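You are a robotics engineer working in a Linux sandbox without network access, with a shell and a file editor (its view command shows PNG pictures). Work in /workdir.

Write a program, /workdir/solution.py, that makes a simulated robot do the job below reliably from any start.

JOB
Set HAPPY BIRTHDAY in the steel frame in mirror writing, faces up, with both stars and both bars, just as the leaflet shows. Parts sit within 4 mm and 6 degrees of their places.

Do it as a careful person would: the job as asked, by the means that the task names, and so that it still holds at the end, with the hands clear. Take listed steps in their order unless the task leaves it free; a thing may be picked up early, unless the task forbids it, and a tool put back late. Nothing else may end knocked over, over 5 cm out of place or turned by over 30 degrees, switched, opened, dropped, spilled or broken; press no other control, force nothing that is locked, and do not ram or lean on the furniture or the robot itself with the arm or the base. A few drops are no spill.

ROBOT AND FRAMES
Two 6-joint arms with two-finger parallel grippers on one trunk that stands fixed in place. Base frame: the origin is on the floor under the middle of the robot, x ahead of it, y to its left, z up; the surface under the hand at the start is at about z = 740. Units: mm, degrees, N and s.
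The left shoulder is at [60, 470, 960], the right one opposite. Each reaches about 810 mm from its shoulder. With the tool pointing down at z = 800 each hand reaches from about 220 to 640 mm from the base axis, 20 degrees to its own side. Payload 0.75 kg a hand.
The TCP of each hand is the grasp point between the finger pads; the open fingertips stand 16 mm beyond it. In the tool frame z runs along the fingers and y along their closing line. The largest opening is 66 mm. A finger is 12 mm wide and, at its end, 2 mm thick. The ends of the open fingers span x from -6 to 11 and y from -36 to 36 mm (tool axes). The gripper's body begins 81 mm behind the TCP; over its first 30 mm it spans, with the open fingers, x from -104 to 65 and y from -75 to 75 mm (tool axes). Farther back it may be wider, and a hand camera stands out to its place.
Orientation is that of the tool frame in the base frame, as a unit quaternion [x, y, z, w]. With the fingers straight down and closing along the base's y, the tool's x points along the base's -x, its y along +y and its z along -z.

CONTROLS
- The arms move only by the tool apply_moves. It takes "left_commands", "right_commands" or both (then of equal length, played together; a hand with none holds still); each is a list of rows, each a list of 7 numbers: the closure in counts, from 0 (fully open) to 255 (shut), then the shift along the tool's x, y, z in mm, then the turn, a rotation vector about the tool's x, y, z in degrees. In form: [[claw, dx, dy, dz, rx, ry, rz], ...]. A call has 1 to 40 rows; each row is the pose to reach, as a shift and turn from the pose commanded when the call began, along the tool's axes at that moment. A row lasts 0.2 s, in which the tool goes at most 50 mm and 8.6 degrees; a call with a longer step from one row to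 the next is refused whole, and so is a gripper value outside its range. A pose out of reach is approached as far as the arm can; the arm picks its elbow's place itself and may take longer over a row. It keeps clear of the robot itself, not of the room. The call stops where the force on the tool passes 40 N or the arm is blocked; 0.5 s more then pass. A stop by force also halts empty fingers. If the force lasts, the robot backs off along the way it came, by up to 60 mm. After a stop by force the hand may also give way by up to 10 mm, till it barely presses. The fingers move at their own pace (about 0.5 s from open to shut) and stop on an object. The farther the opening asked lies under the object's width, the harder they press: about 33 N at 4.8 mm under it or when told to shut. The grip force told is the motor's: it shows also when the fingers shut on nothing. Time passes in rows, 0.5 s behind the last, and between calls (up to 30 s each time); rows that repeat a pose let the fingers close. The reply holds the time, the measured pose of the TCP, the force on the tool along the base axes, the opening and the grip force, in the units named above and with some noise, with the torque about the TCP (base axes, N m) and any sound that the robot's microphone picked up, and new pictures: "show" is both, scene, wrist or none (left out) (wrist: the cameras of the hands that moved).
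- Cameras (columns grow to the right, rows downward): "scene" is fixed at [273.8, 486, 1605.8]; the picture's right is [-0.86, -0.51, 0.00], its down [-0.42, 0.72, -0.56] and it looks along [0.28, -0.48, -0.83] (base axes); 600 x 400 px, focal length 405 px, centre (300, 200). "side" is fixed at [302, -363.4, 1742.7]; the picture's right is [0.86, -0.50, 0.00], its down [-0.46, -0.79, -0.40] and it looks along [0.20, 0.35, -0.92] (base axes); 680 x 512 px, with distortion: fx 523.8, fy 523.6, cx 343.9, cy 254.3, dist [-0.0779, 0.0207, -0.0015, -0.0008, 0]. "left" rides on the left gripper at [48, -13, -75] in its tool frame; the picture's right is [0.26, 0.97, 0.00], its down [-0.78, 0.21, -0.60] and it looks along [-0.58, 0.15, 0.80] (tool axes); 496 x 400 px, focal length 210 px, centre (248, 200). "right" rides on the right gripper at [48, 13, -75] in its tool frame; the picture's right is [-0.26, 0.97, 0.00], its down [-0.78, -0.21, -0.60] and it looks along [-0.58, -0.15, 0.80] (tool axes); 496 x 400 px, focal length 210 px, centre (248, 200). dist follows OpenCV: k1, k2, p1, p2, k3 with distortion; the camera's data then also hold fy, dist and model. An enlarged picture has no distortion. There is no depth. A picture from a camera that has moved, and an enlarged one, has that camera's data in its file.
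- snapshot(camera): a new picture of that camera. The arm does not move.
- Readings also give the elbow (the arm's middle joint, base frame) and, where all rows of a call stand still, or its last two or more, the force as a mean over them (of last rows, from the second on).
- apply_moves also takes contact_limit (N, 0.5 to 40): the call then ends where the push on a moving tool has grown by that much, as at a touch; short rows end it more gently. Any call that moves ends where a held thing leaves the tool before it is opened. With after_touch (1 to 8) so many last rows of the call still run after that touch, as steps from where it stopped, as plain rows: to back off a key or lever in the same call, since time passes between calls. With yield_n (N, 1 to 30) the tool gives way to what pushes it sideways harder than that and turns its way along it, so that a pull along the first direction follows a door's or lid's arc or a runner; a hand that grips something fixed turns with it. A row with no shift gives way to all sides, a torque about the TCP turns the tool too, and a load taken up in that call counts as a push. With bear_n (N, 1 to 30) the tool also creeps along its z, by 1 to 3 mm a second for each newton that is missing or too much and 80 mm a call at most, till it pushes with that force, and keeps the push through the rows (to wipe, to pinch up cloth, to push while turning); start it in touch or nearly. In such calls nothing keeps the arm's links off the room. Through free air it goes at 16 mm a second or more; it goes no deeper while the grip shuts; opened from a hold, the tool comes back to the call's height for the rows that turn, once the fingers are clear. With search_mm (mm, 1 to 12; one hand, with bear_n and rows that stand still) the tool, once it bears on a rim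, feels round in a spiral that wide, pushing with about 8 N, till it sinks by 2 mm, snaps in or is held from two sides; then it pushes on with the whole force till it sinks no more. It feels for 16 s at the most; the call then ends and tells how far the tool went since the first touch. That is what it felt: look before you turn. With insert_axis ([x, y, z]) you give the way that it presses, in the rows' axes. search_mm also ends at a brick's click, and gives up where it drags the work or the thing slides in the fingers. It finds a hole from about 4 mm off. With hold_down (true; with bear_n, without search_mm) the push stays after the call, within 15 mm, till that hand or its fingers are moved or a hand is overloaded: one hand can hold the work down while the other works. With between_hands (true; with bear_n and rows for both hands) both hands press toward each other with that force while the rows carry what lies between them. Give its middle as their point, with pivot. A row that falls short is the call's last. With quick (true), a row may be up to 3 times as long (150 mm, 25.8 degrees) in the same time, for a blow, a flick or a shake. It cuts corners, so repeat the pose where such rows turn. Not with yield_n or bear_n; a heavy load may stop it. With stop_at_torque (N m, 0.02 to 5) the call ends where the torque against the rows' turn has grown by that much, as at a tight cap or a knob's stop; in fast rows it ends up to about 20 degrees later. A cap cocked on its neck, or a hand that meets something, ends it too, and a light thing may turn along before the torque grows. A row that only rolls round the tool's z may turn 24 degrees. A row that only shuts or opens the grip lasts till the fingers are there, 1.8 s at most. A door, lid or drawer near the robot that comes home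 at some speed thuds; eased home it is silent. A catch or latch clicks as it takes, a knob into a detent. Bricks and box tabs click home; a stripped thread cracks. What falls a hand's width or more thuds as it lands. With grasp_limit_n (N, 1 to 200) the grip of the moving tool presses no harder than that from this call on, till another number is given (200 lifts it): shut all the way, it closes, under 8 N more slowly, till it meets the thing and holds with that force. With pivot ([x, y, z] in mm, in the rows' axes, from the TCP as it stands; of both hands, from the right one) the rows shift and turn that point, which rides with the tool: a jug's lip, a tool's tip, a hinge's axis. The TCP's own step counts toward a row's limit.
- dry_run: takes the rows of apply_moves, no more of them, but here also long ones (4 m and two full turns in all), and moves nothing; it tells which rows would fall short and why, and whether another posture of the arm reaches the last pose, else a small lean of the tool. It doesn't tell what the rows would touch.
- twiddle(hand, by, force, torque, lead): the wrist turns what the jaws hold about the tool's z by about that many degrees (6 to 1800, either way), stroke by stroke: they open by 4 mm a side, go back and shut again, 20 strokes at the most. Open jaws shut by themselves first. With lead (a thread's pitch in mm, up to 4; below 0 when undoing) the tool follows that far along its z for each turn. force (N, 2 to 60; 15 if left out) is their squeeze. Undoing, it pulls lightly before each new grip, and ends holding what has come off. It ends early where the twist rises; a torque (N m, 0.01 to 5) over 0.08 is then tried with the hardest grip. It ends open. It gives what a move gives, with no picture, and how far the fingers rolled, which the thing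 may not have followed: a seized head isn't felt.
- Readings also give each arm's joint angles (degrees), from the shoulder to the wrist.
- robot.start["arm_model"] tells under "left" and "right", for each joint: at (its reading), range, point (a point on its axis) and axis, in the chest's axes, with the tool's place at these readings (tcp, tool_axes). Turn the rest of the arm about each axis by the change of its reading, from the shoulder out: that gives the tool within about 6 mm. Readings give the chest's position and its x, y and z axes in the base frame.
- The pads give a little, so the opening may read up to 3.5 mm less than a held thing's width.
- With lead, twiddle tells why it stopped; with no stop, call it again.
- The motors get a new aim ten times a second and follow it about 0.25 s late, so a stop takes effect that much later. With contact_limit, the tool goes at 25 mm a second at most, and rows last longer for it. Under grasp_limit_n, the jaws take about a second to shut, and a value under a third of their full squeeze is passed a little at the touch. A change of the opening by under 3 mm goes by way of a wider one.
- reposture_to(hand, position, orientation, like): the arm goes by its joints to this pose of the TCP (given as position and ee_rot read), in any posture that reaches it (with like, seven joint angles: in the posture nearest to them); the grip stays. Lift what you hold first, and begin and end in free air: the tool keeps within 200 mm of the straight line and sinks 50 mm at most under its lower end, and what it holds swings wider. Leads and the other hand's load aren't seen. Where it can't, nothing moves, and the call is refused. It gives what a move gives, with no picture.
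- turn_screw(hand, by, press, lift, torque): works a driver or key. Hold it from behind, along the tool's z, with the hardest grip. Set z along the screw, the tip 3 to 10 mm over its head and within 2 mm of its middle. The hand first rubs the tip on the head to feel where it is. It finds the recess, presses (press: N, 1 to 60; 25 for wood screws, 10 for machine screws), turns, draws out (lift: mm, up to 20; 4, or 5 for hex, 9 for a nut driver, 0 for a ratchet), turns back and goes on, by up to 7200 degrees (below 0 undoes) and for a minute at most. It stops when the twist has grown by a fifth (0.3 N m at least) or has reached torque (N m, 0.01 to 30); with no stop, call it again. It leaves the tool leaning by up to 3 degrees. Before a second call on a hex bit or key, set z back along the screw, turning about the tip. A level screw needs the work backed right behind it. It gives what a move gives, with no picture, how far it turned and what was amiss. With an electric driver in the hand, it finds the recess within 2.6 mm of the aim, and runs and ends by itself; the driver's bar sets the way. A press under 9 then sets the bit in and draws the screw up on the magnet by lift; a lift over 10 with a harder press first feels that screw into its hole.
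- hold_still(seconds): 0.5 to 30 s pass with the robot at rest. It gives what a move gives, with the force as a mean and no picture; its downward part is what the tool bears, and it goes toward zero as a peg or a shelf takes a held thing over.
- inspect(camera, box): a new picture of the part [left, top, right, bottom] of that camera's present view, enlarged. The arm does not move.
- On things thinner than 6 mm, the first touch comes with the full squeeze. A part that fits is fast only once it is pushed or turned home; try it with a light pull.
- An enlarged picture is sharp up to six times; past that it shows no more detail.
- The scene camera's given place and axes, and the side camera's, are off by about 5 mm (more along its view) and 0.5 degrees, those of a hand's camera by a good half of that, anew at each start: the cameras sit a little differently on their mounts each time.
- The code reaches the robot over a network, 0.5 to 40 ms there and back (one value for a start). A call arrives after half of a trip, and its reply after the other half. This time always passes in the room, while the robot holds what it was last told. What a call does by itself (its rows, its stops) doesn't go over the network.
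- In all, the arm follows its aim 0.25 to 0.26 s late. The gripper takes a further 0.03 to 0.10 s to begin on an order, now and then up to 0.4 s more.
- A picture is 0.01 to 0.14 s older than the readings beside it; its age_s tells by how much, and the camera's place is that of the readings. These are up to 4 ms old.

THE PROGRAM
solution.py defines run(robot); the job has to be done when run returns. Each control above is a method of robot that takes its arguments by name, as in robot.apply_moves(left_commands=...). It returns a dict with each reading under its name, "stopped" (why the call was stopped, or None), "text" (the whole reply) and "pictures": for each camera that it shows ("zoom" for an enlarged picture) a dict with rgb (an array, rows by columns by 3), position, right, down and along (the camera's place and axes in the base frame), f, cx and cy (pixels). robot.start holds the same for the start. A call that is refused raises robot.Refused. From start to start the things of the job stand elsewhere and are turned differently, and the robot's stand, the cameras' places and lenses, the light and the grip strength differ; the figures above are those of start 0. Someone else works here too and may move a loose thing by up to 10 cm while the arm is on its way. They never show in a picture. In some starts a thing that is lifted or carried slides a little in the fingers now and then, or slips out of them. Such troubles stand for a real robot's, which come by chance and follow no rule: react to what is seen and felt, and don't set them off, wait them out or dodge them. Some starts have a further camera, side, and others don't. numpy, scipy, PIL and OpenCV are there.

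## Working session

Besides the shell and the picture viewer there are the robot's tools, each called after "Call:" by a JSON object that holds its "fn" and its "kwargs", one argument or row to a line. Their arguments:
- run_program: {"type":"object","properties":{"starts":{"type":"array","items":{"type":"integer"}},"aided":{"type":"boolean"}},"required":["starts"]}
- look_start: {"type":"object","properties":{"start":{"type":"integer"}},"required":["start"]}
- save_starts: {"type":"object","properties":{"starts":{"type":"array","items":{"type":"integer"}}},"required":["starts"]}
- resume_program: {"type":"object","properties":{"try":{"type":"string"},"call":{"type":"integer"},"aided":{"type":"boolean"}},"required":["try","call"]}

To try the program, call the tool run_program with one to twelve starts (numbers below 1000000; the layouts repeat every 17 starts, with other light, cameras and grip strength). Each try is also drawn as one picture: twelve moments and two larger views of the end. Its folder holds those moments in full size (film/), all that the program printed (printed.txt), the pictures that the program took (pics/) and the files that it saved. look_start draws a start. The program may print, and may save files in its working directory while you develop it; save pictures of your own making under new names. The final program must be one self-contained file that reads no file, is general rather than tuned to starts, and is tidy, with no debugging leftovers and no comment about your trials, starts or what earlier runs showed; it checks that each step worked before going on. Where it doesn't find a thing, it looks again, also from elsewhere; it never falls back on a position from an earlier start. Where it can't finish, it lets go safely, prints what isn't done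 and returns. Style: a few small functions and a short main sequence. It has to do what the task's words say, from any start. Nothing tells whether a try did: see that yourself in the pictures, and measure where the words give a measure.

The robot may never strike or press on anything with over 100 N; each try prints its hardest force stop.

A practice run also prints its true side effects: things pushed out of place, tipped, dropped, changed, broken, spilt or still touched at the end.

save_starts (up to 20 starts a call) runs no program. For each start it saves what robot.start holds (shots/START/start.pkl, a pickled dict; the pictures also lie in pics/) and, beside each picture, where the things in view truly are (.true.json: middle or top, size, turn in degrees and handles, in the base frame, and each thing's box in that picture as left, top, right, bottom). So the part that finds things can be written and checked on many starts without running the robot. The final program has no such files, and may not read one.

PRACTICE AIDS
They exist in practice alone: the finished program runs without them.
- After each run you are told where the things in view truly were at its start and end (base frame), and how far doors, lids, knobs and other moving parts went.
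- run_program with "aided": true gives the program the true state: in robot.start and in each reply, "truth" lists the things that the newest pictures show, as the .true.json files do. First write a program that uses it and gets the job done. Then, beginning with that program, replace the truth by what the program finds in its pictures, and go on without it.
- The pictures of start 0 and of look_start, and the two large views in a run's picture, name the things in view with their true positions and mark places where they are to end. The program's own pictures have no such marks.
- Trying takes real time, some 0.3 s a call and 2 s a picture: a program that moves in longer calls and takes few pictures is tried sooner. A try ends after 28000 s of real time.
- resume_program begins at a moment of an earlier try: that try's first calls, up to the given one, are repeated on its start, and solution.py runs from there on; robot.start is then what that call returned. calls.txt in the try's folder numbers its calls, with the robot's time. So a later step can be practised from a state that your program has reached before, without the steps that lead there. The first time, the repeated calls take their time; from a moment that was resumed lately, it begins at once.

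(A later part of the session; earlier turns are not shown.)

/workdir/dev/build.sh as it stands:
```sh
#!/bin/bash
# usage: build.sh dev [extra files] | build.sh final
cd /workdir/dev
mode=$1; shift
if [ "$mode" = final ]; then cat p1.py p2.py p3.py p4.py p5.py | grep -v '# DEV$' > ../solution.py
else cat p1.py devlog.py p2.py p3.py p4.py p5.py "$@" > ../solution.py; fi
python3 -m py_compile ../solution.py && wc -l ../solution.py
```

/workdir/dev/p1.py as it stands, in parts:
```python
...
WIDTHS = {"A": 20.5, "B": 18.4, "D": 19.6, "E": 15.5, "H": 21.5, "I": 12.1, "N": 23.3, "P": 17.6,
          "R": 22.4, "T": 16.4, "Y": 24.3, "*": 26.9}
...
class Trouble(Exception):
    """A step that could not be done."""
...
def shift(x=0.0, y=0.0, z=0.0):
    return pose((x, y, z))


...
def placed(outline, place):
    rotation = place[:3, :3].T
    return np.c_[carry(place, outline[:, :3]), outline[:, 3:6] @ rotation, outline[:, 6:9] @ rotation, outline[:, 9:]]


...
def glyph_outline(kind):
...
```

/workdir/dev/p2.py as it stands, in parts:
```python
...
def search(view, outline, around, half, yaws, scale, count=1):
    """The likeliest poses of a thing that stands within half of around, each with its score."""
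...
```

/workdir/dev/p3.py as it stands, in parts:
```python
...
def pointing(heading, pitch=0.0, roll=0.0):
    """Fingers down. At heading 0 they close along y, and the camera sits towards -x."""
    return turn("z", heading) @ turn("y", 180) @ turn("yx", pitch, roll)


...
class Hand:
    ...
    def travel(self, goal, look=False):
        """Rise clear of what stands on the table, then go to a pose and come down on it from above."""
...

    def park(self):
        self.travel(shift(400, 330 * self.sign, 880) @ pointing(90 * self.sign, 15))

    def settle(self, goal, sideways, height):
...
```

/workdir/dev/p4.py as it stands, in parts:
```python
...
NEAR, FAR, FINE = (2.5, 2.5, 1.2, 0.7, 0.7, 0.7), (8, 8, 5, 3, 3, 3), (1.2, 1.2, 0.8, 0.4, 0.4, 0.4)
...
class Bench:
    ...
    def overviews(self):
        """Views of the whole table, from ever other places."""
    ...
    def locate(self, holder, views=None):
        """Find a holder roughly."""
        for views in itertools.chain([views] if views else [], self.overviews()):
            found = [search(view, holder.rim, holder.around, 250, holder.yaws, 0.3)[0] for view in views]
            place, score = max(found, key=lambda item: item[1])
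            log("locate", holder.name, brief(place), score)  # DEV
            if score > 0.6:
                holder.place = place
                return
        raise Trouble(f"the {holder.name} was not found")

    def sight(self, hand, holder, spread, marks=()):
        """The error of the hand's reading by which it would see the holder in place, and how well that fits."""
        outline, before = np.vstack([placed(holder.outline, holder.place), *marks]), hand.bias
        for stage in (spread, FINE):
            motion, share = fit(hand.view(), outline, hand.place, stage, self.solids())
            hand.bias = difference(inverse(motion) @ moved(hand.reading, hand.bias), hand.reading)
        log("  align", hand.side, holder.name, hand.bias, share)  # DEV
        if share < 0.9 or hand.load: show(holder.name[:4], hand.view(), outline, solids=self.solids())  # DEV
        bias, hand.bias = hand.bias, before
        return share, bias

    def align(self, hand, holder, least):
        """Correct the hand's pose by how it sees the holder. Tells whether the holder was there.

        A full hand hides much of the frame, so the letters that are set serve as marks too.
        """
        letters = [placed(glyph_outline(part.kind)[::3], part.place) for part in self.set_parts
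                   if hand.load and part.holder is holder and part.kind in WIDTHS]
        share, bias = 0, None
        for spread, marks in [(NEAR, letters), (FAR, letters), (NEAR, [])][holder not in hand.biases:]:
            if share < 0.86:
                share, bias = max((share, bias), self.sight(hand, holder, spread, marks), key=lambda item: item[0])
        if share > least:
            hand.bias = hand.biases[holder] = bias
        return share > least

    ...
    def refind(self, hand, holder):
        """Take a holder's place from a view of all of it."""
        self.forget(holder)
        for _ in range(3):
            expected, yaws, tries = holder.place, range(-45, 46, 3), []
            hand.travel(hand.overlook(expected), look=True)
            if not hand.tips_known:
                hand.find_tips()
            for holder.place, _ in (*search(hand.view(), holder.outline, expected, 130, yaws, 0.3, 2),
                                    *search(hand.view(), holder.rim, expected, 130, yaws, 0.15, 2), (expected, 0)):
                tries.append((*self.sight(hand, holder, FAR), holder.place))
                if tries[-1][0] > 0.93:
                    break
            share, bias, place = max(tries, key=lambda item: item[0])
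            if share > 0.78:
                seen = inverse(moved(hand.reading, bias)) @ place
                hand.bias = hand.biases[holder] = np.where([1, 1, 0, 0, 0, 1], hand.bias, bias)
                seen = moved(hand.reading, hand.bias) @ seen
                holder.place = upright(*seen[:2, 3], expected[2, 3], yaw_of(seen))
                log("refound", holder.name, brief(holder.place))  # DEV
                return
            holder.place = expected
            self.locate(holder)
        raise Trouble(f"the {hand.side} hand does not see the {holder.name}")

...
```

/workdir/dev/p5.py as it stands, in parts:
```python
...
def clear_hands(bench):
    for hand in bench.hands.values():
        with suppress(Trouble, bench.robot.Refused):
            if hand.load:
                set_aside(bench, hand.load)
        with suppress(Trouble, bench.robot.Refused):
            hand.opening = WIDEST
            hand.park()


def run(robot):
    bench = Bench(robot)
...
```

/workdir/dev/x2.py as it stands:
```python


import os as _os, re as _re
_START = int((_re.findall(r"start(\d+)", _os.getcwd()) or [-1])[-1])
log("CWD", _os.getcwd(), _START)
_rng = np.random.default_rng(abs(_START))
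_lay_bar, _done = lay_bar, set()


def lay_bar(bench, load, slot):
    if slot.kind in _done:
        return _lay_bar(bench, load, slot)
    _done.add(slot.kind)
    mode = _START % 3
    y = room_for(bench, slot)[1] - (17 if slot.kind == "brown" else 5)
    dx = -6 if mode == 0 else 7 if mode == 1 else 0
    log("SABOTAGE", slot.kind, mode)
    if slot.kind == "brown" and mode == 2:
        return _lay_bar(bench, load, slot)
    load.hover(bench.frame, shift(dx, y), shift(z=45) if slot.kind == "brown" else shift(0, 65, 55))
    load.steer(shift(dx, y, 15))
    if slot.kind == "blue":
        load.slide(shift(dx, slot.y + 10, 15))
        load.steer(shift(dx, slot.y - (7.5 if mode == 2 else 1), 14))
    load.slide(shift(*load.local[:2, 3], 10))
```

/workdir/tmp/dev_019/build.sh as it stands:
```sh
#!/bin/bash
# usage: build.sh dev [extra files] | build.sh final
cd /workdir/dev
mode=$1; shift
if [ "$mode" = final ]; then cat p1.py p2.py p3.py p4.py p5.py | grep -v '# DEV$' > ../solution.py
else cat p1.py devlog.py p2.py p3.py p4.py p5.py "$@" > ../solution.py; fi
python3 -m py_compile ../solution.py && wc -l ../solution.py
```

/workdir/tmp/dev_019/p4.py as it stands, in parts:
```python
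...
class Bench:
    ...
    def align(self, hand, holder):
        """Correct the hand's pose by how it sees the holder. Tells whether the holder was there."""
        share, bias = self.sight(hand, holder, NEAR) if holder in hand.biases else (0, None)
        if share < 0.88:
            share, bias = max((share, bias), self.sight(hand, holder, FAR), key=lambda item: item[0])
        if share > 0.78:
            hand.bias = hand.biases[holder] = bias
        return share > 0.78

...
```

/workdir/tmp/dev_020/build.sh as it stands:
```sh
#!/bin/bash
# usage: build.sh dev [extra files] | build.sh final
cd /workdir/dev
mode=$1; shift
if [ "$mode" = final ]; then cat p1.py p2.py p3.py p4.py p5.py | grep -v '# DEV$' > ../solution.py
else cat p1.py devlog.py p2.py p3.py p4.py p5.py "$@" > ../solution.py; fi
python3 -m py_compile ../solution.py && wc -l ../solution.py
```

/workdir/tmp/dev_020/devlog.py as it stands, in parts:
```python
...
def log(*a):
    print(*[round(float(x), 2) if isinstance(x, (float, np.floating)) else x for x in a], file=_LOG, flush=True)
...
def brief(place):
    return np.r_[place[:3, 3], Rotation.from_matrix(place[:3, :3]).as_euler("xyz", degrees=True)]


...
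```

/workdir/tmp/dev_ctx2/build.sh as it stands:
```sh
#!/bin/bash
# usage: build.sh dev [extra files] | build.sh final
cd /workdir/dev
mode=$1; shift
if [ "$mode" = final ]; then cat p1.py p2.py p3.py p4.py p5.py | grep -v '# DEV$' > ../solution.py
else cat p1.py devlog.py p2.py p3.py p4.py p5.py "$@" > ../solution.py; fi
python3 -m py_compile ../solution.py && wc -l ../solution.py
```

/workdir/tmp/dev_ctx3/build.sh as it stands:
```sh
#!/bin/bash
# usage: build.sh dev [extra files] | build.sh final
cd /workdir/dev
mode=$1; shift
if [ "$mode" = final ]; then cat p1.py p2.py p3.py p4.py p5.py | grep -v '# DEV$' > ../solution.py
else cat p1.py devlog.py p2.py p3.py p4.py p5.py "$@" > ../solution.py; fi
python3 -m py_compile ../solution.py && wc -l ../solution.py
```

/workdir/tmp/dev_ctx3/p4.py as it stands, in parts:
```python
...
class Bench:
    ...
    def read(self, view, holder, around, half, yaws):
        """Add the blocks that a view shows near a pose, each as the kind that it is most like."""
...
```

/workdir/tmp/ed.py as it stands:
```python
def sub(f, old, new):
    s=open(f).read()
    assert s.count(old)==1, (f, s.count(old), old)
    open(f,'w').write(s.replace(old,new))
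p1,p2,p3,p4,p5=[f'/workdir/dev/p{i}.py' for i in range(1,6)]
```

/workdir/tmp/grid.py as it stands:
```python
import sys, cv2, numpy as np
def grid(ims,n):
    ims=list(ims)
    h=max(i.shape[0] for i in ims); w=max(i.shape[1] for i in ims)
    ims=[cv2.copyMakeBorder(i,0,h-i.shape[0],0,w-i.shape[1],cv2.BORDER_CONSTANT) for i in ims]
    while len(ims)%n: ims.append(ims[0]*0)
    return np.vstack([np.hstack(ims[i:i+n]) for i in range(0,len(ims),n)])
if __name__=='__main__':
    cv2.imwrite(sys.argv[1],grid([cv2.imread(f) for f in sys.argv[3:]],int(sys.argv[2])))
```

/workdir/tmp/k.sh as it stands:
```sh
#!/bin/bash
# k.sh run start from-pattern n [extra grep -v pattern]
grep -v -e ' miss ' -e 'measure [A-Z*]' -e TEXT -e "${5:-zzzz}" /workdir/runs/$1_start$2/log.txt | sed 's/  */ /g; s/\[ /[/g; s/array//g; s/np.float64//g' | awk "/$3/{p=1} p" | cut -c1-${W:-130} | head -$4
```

```bash
cd /workdir; ls runs/024_start14 | head -100 | tr '\n' ' '; R=runs/024_start14; python3 tmp/grid.py tmp/g.png 3 $R/v044*.jpg $R/v048*.jpg $R/v049*.jpg $R/v052*.jpg $R/v054*.jpg $R/v057*.jpg; cat tmp/e.sh; for s in 8 11 17; do echo == $s; tmp/k.sh 024 $s 'SABOTAGE blue' 200 | grep -E 'TROUBLE|pushed|overhang blue|gripped|LOST|knob|THE END|STOP' | cut -c1-100; done
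```

```text
calls.log calls.txt film film.png log.txt moves.pkl pics printed.txt solution.py v001_brown.jpg v002_blue.jpg v003_fram.jpg v004_review.jpg v005_fram.jpg v006_review.jpg v007_fram.jpg v008_review.jpg v009_fram.jpg v010_review.jpg v011_review.jpg v012_fram.jpg v013_review.jpg v014_fram.jpg v015_review.jpg v016_fram.jpg v017_review.jpg v018_brown.jpg v019_brown.jpg v020_fram.jpg v021_brown.jpg v022_review.jpg v023_brown.jpg v024_review.jpg v025_fram.jpg v026_review.jpg v027_fram.jpg v028_review.jpg v029_fram.jpg v030_review.jpg v031_fram.jpg v032_review.jpg v033_fram.jpg v034_review.jpg v035_fram.jpg v036_review.jpg v037_fram.jpg v038_review.jpg v039_fram.jpg v040_review.jpg v041_blue.jpg v042_blue.jpg v043_fram.jpg v044_review.jpg v045_review.jpg v046_review.jpg v047_review.jpg v048_review.jpg v049_fram.jpg v050_fram.jpg v051_fram.jpg v052_fram.jpg v053_fram.jpg v054_fram.jpg v055_fram.jpg v056_fram.jpg v057_fram.jpg v058_fram.jpg v059_fram.jpg v060_fram.jpg v061_fram.jpg v062_fram.jpg v063_fram.jpg v064_fram.jpg v065_fram.jpg v066_fram.jpg v067_fram.jpg v068_fram.jpg v069_fram.jpg v070_fram.jpg v071_fram.jpg v072_fram.jpg v073_fram.jpg v074_fram.jpg v075_fram.jpg v076_fram.jpg v077_fram.jpg v078_fram.jpg v079_fram.jpg v080_fram.jpg v081_fram.jpg v082_fram.jpg v083_fram.jpg v084_fram.jpg v085_fram.jpg v086_fram.jpg #!/bin/bash
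# e.sh run start : near-row focused log
f=/workdir/runs/$1_start$2/log.txt
grep -v -e ' miss ' -e '\[ v[0-9]' -e ' read ' -e 'settled' -e ' align ' -e ' measure ' -e ' ends ' -e '^drag' -e '^grasp' $f | sed 's/  */ /g; s/\[ /[/g' | sed -E 's/^REVIEW .*brown/REVIEW ..brown/; s/^REVIEW (.*)\*\([^)]*\) B/REVIEW .. B/' | cut -c1-${W:-190}
== 8
 overhang blue 0 0
 knob [0.89 -34.84 0. 0. 0. 0. ] 0.95
THE END
== 11
 overhang blue 0 6
pushed (([107.15, -40.08, 19. ]), ([76.15, -40.08, 19. ])) [82.1 -40.45 15.39 -179.49 -13.93 179.75]
 overhang blue 0 5
pushed (([-107.15, -41.34, 19. ]), ([-76.15, -41.34, 19. ])) [-88.95 -44.91 30.41 179.68 -17.42 -179
 overhang blue 39 5
pushed (([-31.7, -73.6, 19. ]), ([-31.7, -42.6, 19. ])) [-33.43 -49.93 19.14 -179.52 -14.75 -179.87]
 overhang blue 11 5
pushed (([-107.15, -41.34, 19. ]), ([-76.15, -41.34, 19. ])) [-89.32 -44.9 27.57 179.69 -17.31 -179.
 overhang blue 28 5
TROUBLE the blue is not where it was
gripped blue 13.3 [0. 0.77 0.39 -0.03 -0. 0. ] t 690.3
 overhang blue 0 0
 knob [0.68 -34.94 0. 0. 0. 0. ] 1.0
THE END
== 17
 overhang blue 58 3
pushed (([-0.83, -73.6 , 19. ]), ([-0.83, -42.6 , 19. ])) [-0.3 -47.48 18.94 -179.71 -14.99 179.95]
 overhang blue 49 8
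pushed (([-18.92, -73.6 , 19. ]), ([-18.92, -42.6 , 19. ])) [-17.7 -48.43 19.2 -179.59 -14.68 179.97
 overhang blue 45 8
pushed (([-107.15, -37.58, 19. ]), ([-76.15, -37.58, 19. ])) [-87.05 -44.88 25.1 179.92 -16.93 -179.
 overhang blue 42 6
pushed (([-27.35, -73.6 , 19. ]), ([-27.35, -42.6 , 19. ])) [-28.38 -48.61 17.39 -179.42 -15.06 -179
 overhang blue 0 7
TROUBLE the blue is not where it was
gripped blue 13.0 [-0. -0.08 0.26 4.03 0. 0. ] t 698.6
 overhang blue 0 0
 knob [1.39 -34.58 0. 0. 0. -0. ] 1.0
THE END
```

View /workdir/tmp/g.png

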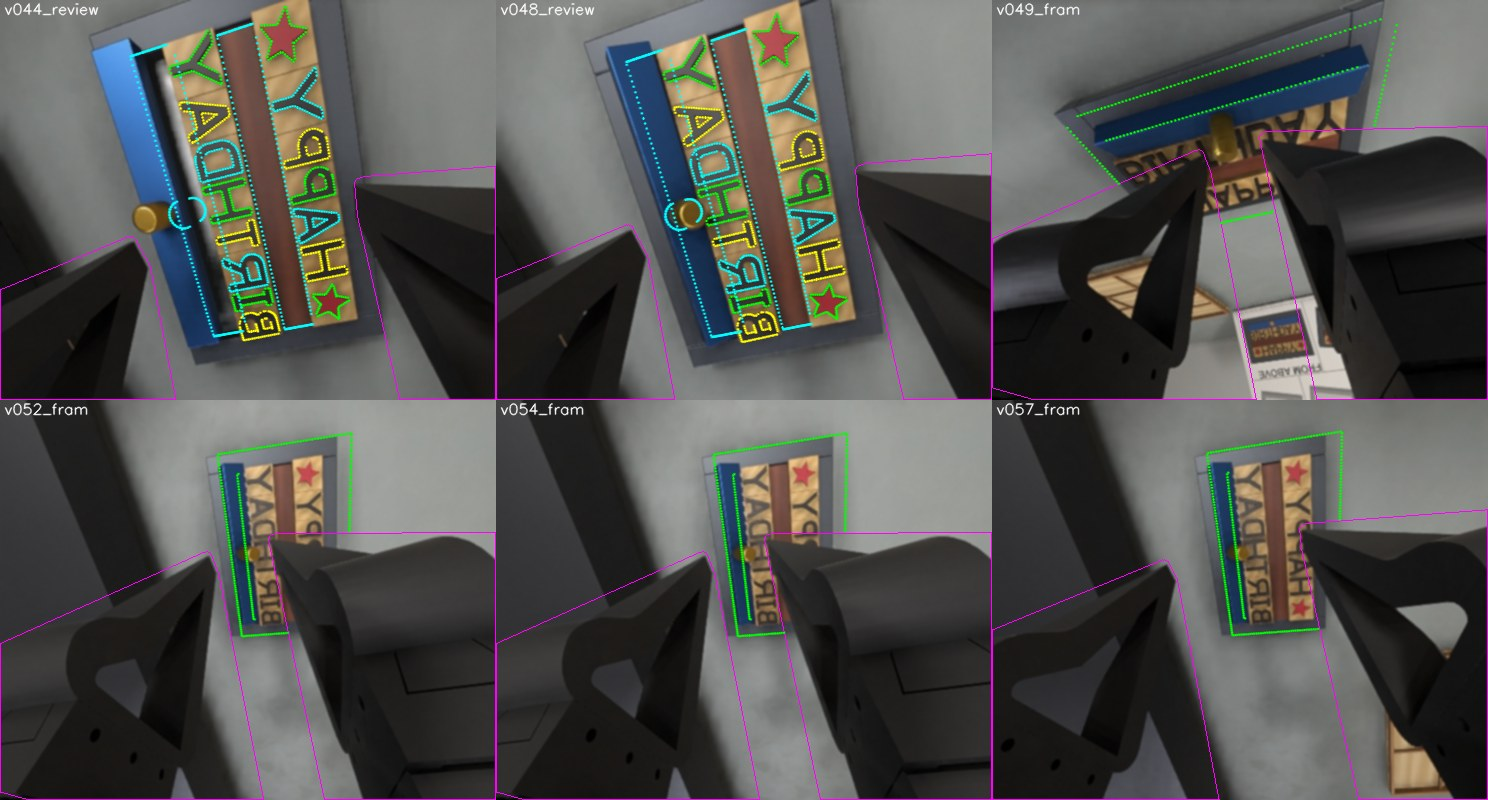

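```bash
cd /workdir; cp -r dev tmp/dev_024; cat > tmp/e1.py <<'EOF'
exec(open('/workdir/tmp/ed.py').read())
sub(p4, '''        for views in itertools.chain([views] if views else [], self.overviews()):
            found = [search(view, holder.rim, holder.around, 250, holder.yaws, 0.3)[0] for view in views]
            place, score = max(found, key=lambda item: item[1])
            log("locate", holder.name, brief(place), score)  # DEV
            if score > 0.6:
                holder.place = place
                return
        raise Trouble(f"the {holder.name} was not found")
''', '''        found = []
        for views in itertools.chain([views] if views else [], self.overviews()):
            found += [search(view, holder.rim, holder.around, 250, holder.yaws, 0.3)[0] for view in views]
            place, score = max(found, key=lambda item: item[1])
            log("locate", holder.name, brief(place), score)  # DEV
            if score > 0.6:
                break
        if score < 0.4:
            raise Trouble(f"the {holder.name} was not found")
        holder.place = place
''')
sub(p4, '''    def sight(self, hand, holder, spread, marks=()):
        """The error of the hand's reading by which it would see the holder in place, and how well that fits."""
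        outline, before = np.vstack([placed(holder.outline, holder.place), *marks]), hand.bias
''', '''    def sight(self, hand, holder, spread, lettered):
        """How well the holder fits the hand's view, and the error of the hand's reading that this takes.

        Where much of the frame is hidden, the letters that are set in it serve as marks too.
        """
        letters = [placed(glyph_outline(part.kind)[::3], part.place) for part in self.set_parts
                   if lettered and part.holder is holder and part.kind in WIDTHS]
        outline, before = np.vstack([placed(holder.outline, holder.place), *letters]), hand.bias
''')
sub(p4, '''        """Correct the hand's pose by how it sees the holder. Tells whether the holder was there.

        A full hand hides much of the frame, so the letters that are set serve as marks too.
        """
        letters = [placed(glyph_outline(part.kind)[::3], part.place) for part in self.set_parts
                   if hand.load and part.holder is holder and part.kind in WIDTHS]
        share, bias = 0, None
        for spread, marks in [(NEAR, letters), (FAR, letters), (NEAR, [])][holder not in hand.biases:]:
            if share < 0.86:
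                share, bias = max((share, bias), self.sight(hand, holder, spread, marks), key=lambda item: item[0])
''', '''        """Correct the hand's pose by how it sees the holder. Tells whether the holder was there."""
        share, bias, full = 0, None, hand.load is not None
        for spread, lettered in [(NEAR, full), (FAR, full), (NEAR, not full), (FAR, not full)][holder not in hand.biases:]:
            if share < 0.86:
                share, bias = max((share, bias), self.sight(hand, holder, spread, lettered), key=lambda item: item[0])
''')
sub(p4, '''                tries.append((*self.sight(hand, holder, FAR), holder.place))
                if tries[-1][0] > 0.93:
''', '''                tries += [(*self.sight(hand, holder, FAR, lettered), holder.place) for lettered in (False, True)]
                if max(share for share, *_ in tries) > 0.93:
''')
EOF
python3 tmp/e1.py; dev/build.sh dev x2.py
```

```text
1488 ../solution.py
```

Call:
{"fn": "run_program", "kwargs": {
  "starts": [14,2]
}}

```text
start 14: the program ran to its end; ended at 685 s after 415 calls; force stops 0; side effects: none; picture: runs/025_start14/film.png
truly, at the start (base frame, mm): steel type frame middle [560.0, -65.0, 751.0], turned -108.0 degrees; star ornament middle [469.0, -249.0, 760.0], turned -92.0 degrees; wood letter h middle [539.0, 134.0, 760.0], turned -89.0 degrees; wood letter a middle [600.0, 275.0, 760.0], turned -89.0 degrees; wood letter p middle [593.0, -253.0, 760.0], turned -92.0 degrees; wood letter p middle [591.0, -323.0, 760.0], turned -92.0 degrees; wood letter y middle [529.0, -321.0, 760.0], turned -92.0 degrees; star ornament middle [467.0, -319.0, 760.0], turned -92.0 degrees; wood letter b middle [601.0, 135.0, 760.0], turned -89.0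 degrees; wood letter i middle [476.0, 204.0, 760.0], turned -89.0 degrees; wood letter r middle [589.0, -393.0, 760.0], turned -92.0 degrees; wood letter t middle [531.0, -251.0, 760.0], turned -92.0 degrees; wood letter h middle [476.0, 274.0, 760.0], turned -89.0 degrees; wood letter d middle [538.0, 274.0, 760.0], turned -89.0 degrees; wood letter a middle [600.0, 205.0, 760.0], turned -89.0 degrees; wood letter y middle [527.0, -391.0, 760.0], turned -92.0 degrees
truly, at the end (base frame, mm): steel type frame middle [315.0, -38.0, 751.0], turned -97.0 degrees; star ornament middle [355.0, 22.0, 761.0], turned -97.0 degrees; wood letter h middle [304.0, -34.0, 761.0], turned -97.0 degrees; wood letter a middle [309.0, 6.0, 761.0], turned -97.0 degrees; wood letter p middle [349.0, -24.0, 761.0], turned -97.0 degrees; wood letter p middle [347.0, -41.0, 761.0], turned -97.0 degrees; wood letter y middle [352.0, -3.0, 761.0], turned -97.0 degrees; star ornament middle [339.0, -106.0, 761.0], turned -97.0 degrees; wood letter b middle [295.0, -105.0, 761.0], turned -97.0 degrees; wood letter i middle [297.0, -90.0, 761.0], turned -97.0 degrees; wood letter r middle [299.0, -73.0, 761.0], turned -97.0 degrees; wood letter t middle [302.0, -53.0, 761.0], turned -97.0 degrees; wood letter h middle [342.0, -81.0, 761.0], turned -97.0 degrees; wood letter d middle [307.0, -14.0, 761.0], turned -97.0 degrees; wood letter a middle [344.0, -60.0, 761.0], turned -97.0 degrees; wood letter y middle [312.0, 29.0, 761.0], turned -97.0 degrees

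start 2: the program ran to its end; ended at 741 s after 454 calls; force stops 0; side effects: none; picture: runs/025_start2/film.png
truly, at the start (base frame, mm): steel type frame middle [601.0, -66.0, 751.0], turned -104.0 degrees; star ornament middle [477.0, -275.0, 760.0], turned -88.0 degrees; wood letter h middle [530.0, 153.0, 760.0], turned -87.0 degrees; wood letter a middle [585.0, 296.0, 760.0], turned -87.0 degrees; wood letter p middle [601.0, -270.0, 760.0], turned -88.0 degrees; wood letter p middle [604.0, -340.0, 760.0], turned -88.0 degrees; wood letter y middle [542.0, -342.0, 760.0], turned -88.0 degrees; star ornament middle [480.0, -345.0, 760.0], turned -88.0 degrees; wood letter b middle [592.0, 156.0, 760.0], turned -87.0 degrees; wood letter i middle [464.0, 220.0, 760.0], turned -87.0 degrees; wood letter r middle [606.0, -410.0, 760.0], turned -88.0 degrees; wood letter t middle [539.0, -272.0, 760.0], turned -88.0 degrees; wood letter h middle [461.0, 290.0, 760.0], turned -87.0 degrees; wood letter d middle [523.0, 293.0, 760.0], turned -87.0 degrees; wood letter a middle [588.0, 226.0, 760.0], turned -87.0 degrees; wood letter y middle [544.0, -412.0, 760.0], turned -88.0 degrees
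truly, at the end (base frame, mm): steel type frame middle [328.0, -19.0, 751.0], turned -96.0 degrees; star ornament middle [367.0, 42.0, 761.0], turned -96.0 degrees; wood letter h middle [317.0, -16.0, 761.0], turned -96.0 degrees; wood letter a middle [321.0, 24.0, 761.0], turned -96.0 degrees; wood letter p middle [362.0, -5.0, 761.0], turned -96.0 degrees; wood letter p middle [360.0, -22.0, 761.0], turned -96.0 degrees; wood letter y middle [364.0, 16.0, 761.0], turned -96.0 degrees; star ornament middle [353.0, -86.0, 761.0], turned -96.0 degrees; wood letter b middle [309.0, -87.0, 761.0], turned -96.0 degrees; wood letter i middle [311.0, -71.0, 761.0], turned -96.0 degrees; wood letter r middle [313.0, -54.0, 761.0], turned -96.0 degrees; wood letter t middle [315.0, -35.0, 761.0], turned -96.0 degrees; wood letter h middle [355.0, -62.0, 761.0], turned -96.0 degrees; wood letter d middle [319.0, 4.0, 761.0], turned -96.0 degrees; wood letter a middle [358.0, -41.0, 761.0], turned -96.0 degrees; wood letter y middle [324.0, 47.0, 761.0], turned -96.0 degrees
```

```bash
cd /workdir; for s in 14 2; do echo == $s; tmp/k.sh 025 $s 'SABOTAGE b' 400 | grep -E 'SABOT|TROUBLE|pushed|overhang b|gripped b|LOST|knob|THE END|STOP|locate|refound' | cut -c1-100; done
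```

```text
== 14
SABOTAGE brown 2
 overhang brown 0 0
pushed (((-0.666687108080811), (-30.406399391739818), 6), ((-0.666687108080811), 6.200000000000003, 
 overhang brown 0 0
gripped blue 13.2 [0. 0.27 0.01 4.08 0. 0. ] t 538.2
SABOTAGE blue 2
 overhang blue 53 5
pushed (([-13.76, -73.6 , 19. ]), ([-13.76, -42.6 , 19. ])) [-14.63 -46.44 19.3 179.93 -14.77 -179.9
 overhang blue 14 6
pushed (([107.15, -40.08, 19. ]), ([76.15, -40.08, 19. ])) [82.42 -40.43 15.52 -179.69 -13.94 179.89
 overhang blue 29 5
pushed (([8.79, -73.6 , 19. ]), ([8.79, -42.6 , 19. ])) [7.24 -46.22 18.69 -179.76 -14.76 -179.82]
 overhang blue 39 4
pushed (([7.32, -73.6 , 19. ]), ([7.32, -42.6 , 19. ])) [6.71 -46.29 18.74 -179.74 -15.02 179.75]
 overhang blue 2 4
refound frame [316.65 -36.74 750. 0. 0. -97.31]
TROUBLE the blue is not where it was
refound frame [318.5 -35.88 750. 0. 0. -97.28]
gripped blue 13.1 [-0. -0.47 -0.13 0.2 -0. -0. ] t 655.2
 overhang blue 0 0
 knob [0.45 -34.54 0. 0. 0. 0. ] 0.98
THE END
== 2
SABOTAGE brown 2
 overhang brown 0 0
pushed (((-2.1193377723592577), (-32.21112144606501), 6), ((-2.1193377723592577), 6.200000000000003,
 overhang brown 0 0
gripped blue 13.1 [0. 0.7 1.13 4.12 0. -0. ] t 585.9
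SABOTAGE blue 2
 overhang blue 57 5
pushed (([-0.16, -73.6 , 19. ]), ([-0.16, -42.6 , 19. ])) [-0.23 -48.5 17.08 -179.68 -14.47 -179.8 ]
 overhang blue 1 5
pushed (([107.15, -41.34, 19. ]), ([76.15, -41.34, 19. ])) [82.83 -40.6 15.08 -179.83 -14.12 179.76]
 overhang blue 0 5
pushed (([-107.15, -41.34, 19. ]), ([-76.15, -41.34, 19. ])) [-88.57 -46.88 28.02 179.73 -17.21 -179
 overhang blue 42 5
pushed (([-27.9, -73.6, 19. ]), ([-27.9, -42.6, 19. ])) [-27.67 -50.2 16.45 -179.39 -14.66 -179.69]
 overhang blue 0 7
refound frame [330.95 -23.93 750. 0. 0. -98.49]
TROUBLE the blue is not where it was
refound frame [331.64 -26.01 750. 0. 0. -98.93]
refound frame [332.16 -25.92 750. 0. 0. -98.93]
gripped blue 13.2 [0. 0.35 0.76 0.14 0. -0. ] t 708.9
 overhang blue 0 0
 knob [1.43 -35.18 0. 0. 0. 0. ] 1.0
THE END
```

View /workdir/runs/025_start14/film.png

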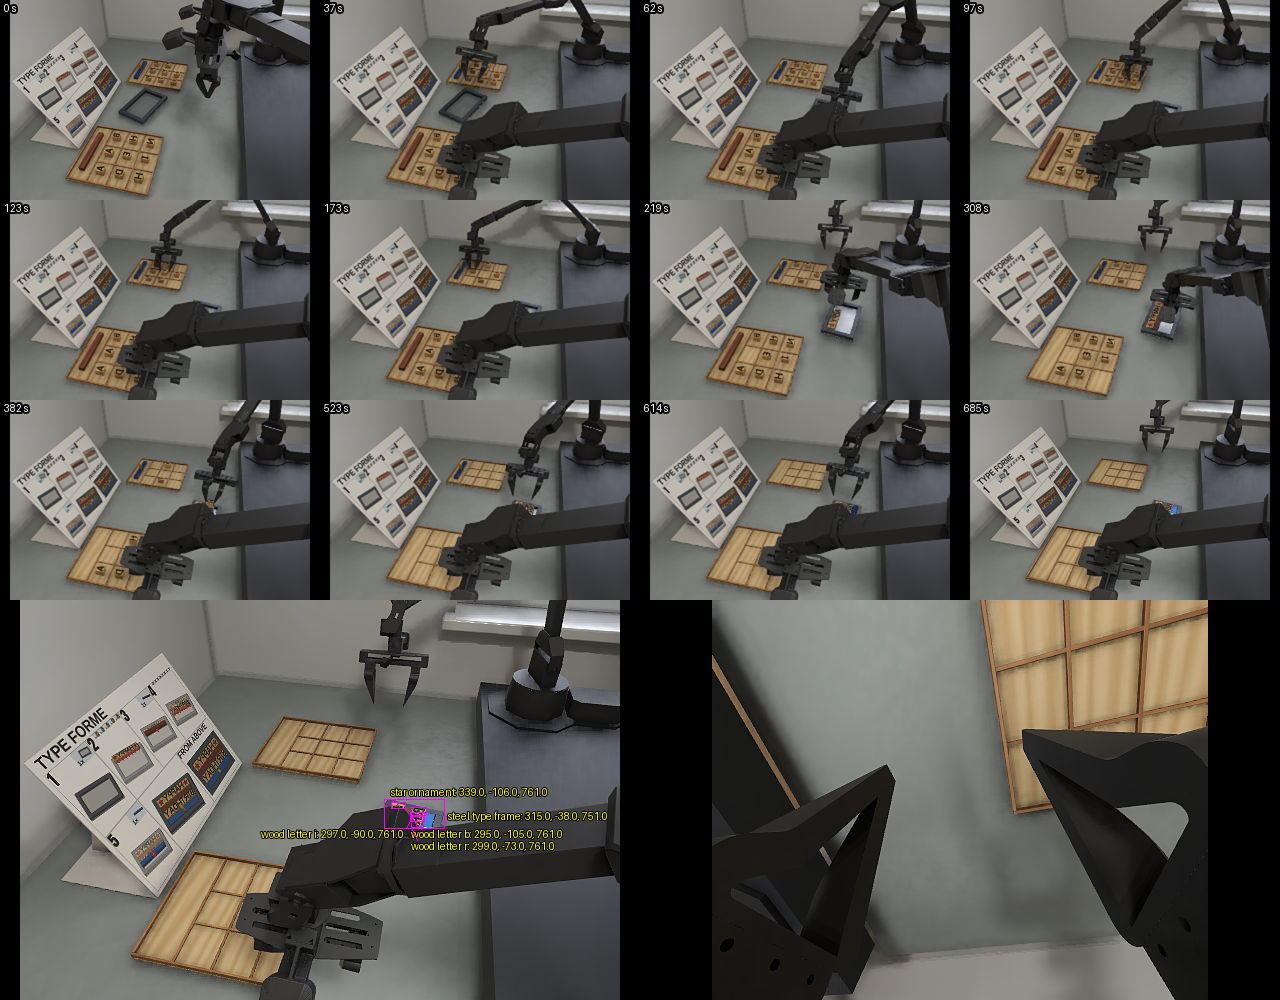

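```bash
cd /workdir; cat > tmp/e1.py <<'EOF'
exec(open('/workdir/tmp/ed.py').read())
sub(p3, '''    def park(self):
        self.travel(shift(400, 330 * self.sign, 880) @ pointing(90 * self.sign, 15))
''', '''    def park(self, aside=330):
        self.travel(shift(400, aside * self.sign, 880) @ pointing(90 * self.sign, 15))
''')
sub(p5, '''            hand.park()


def run''', '''            hand.park(aside=460)


def run''')
EOF
python3 tmp/e1.py; dev/build.sh dev
cat > tmp/s.sh <<'EOF'
#!/bin/bash
# s.sh run : short summary of all starts of a run
for d in /workdir/runs/$1_start*; do echo "== ${d##*_start} $(cat $d/printed.txt | head -2)"; grep -E 'TROUBLE|LOST|MISSING|FOUND|STOPPED|ANCHOR|knob|overhang [a-z]* [1-9]|overhang [a-z]* 0 [1-9]' $d/log.txt | sed 's/  */ /g; s/\[ /[/g' | cut -c1-${W:-110} | head -${N:-12}; done
EOF
chmod +x tmp/s.sh
```

```text
1463 ../solution.py
```

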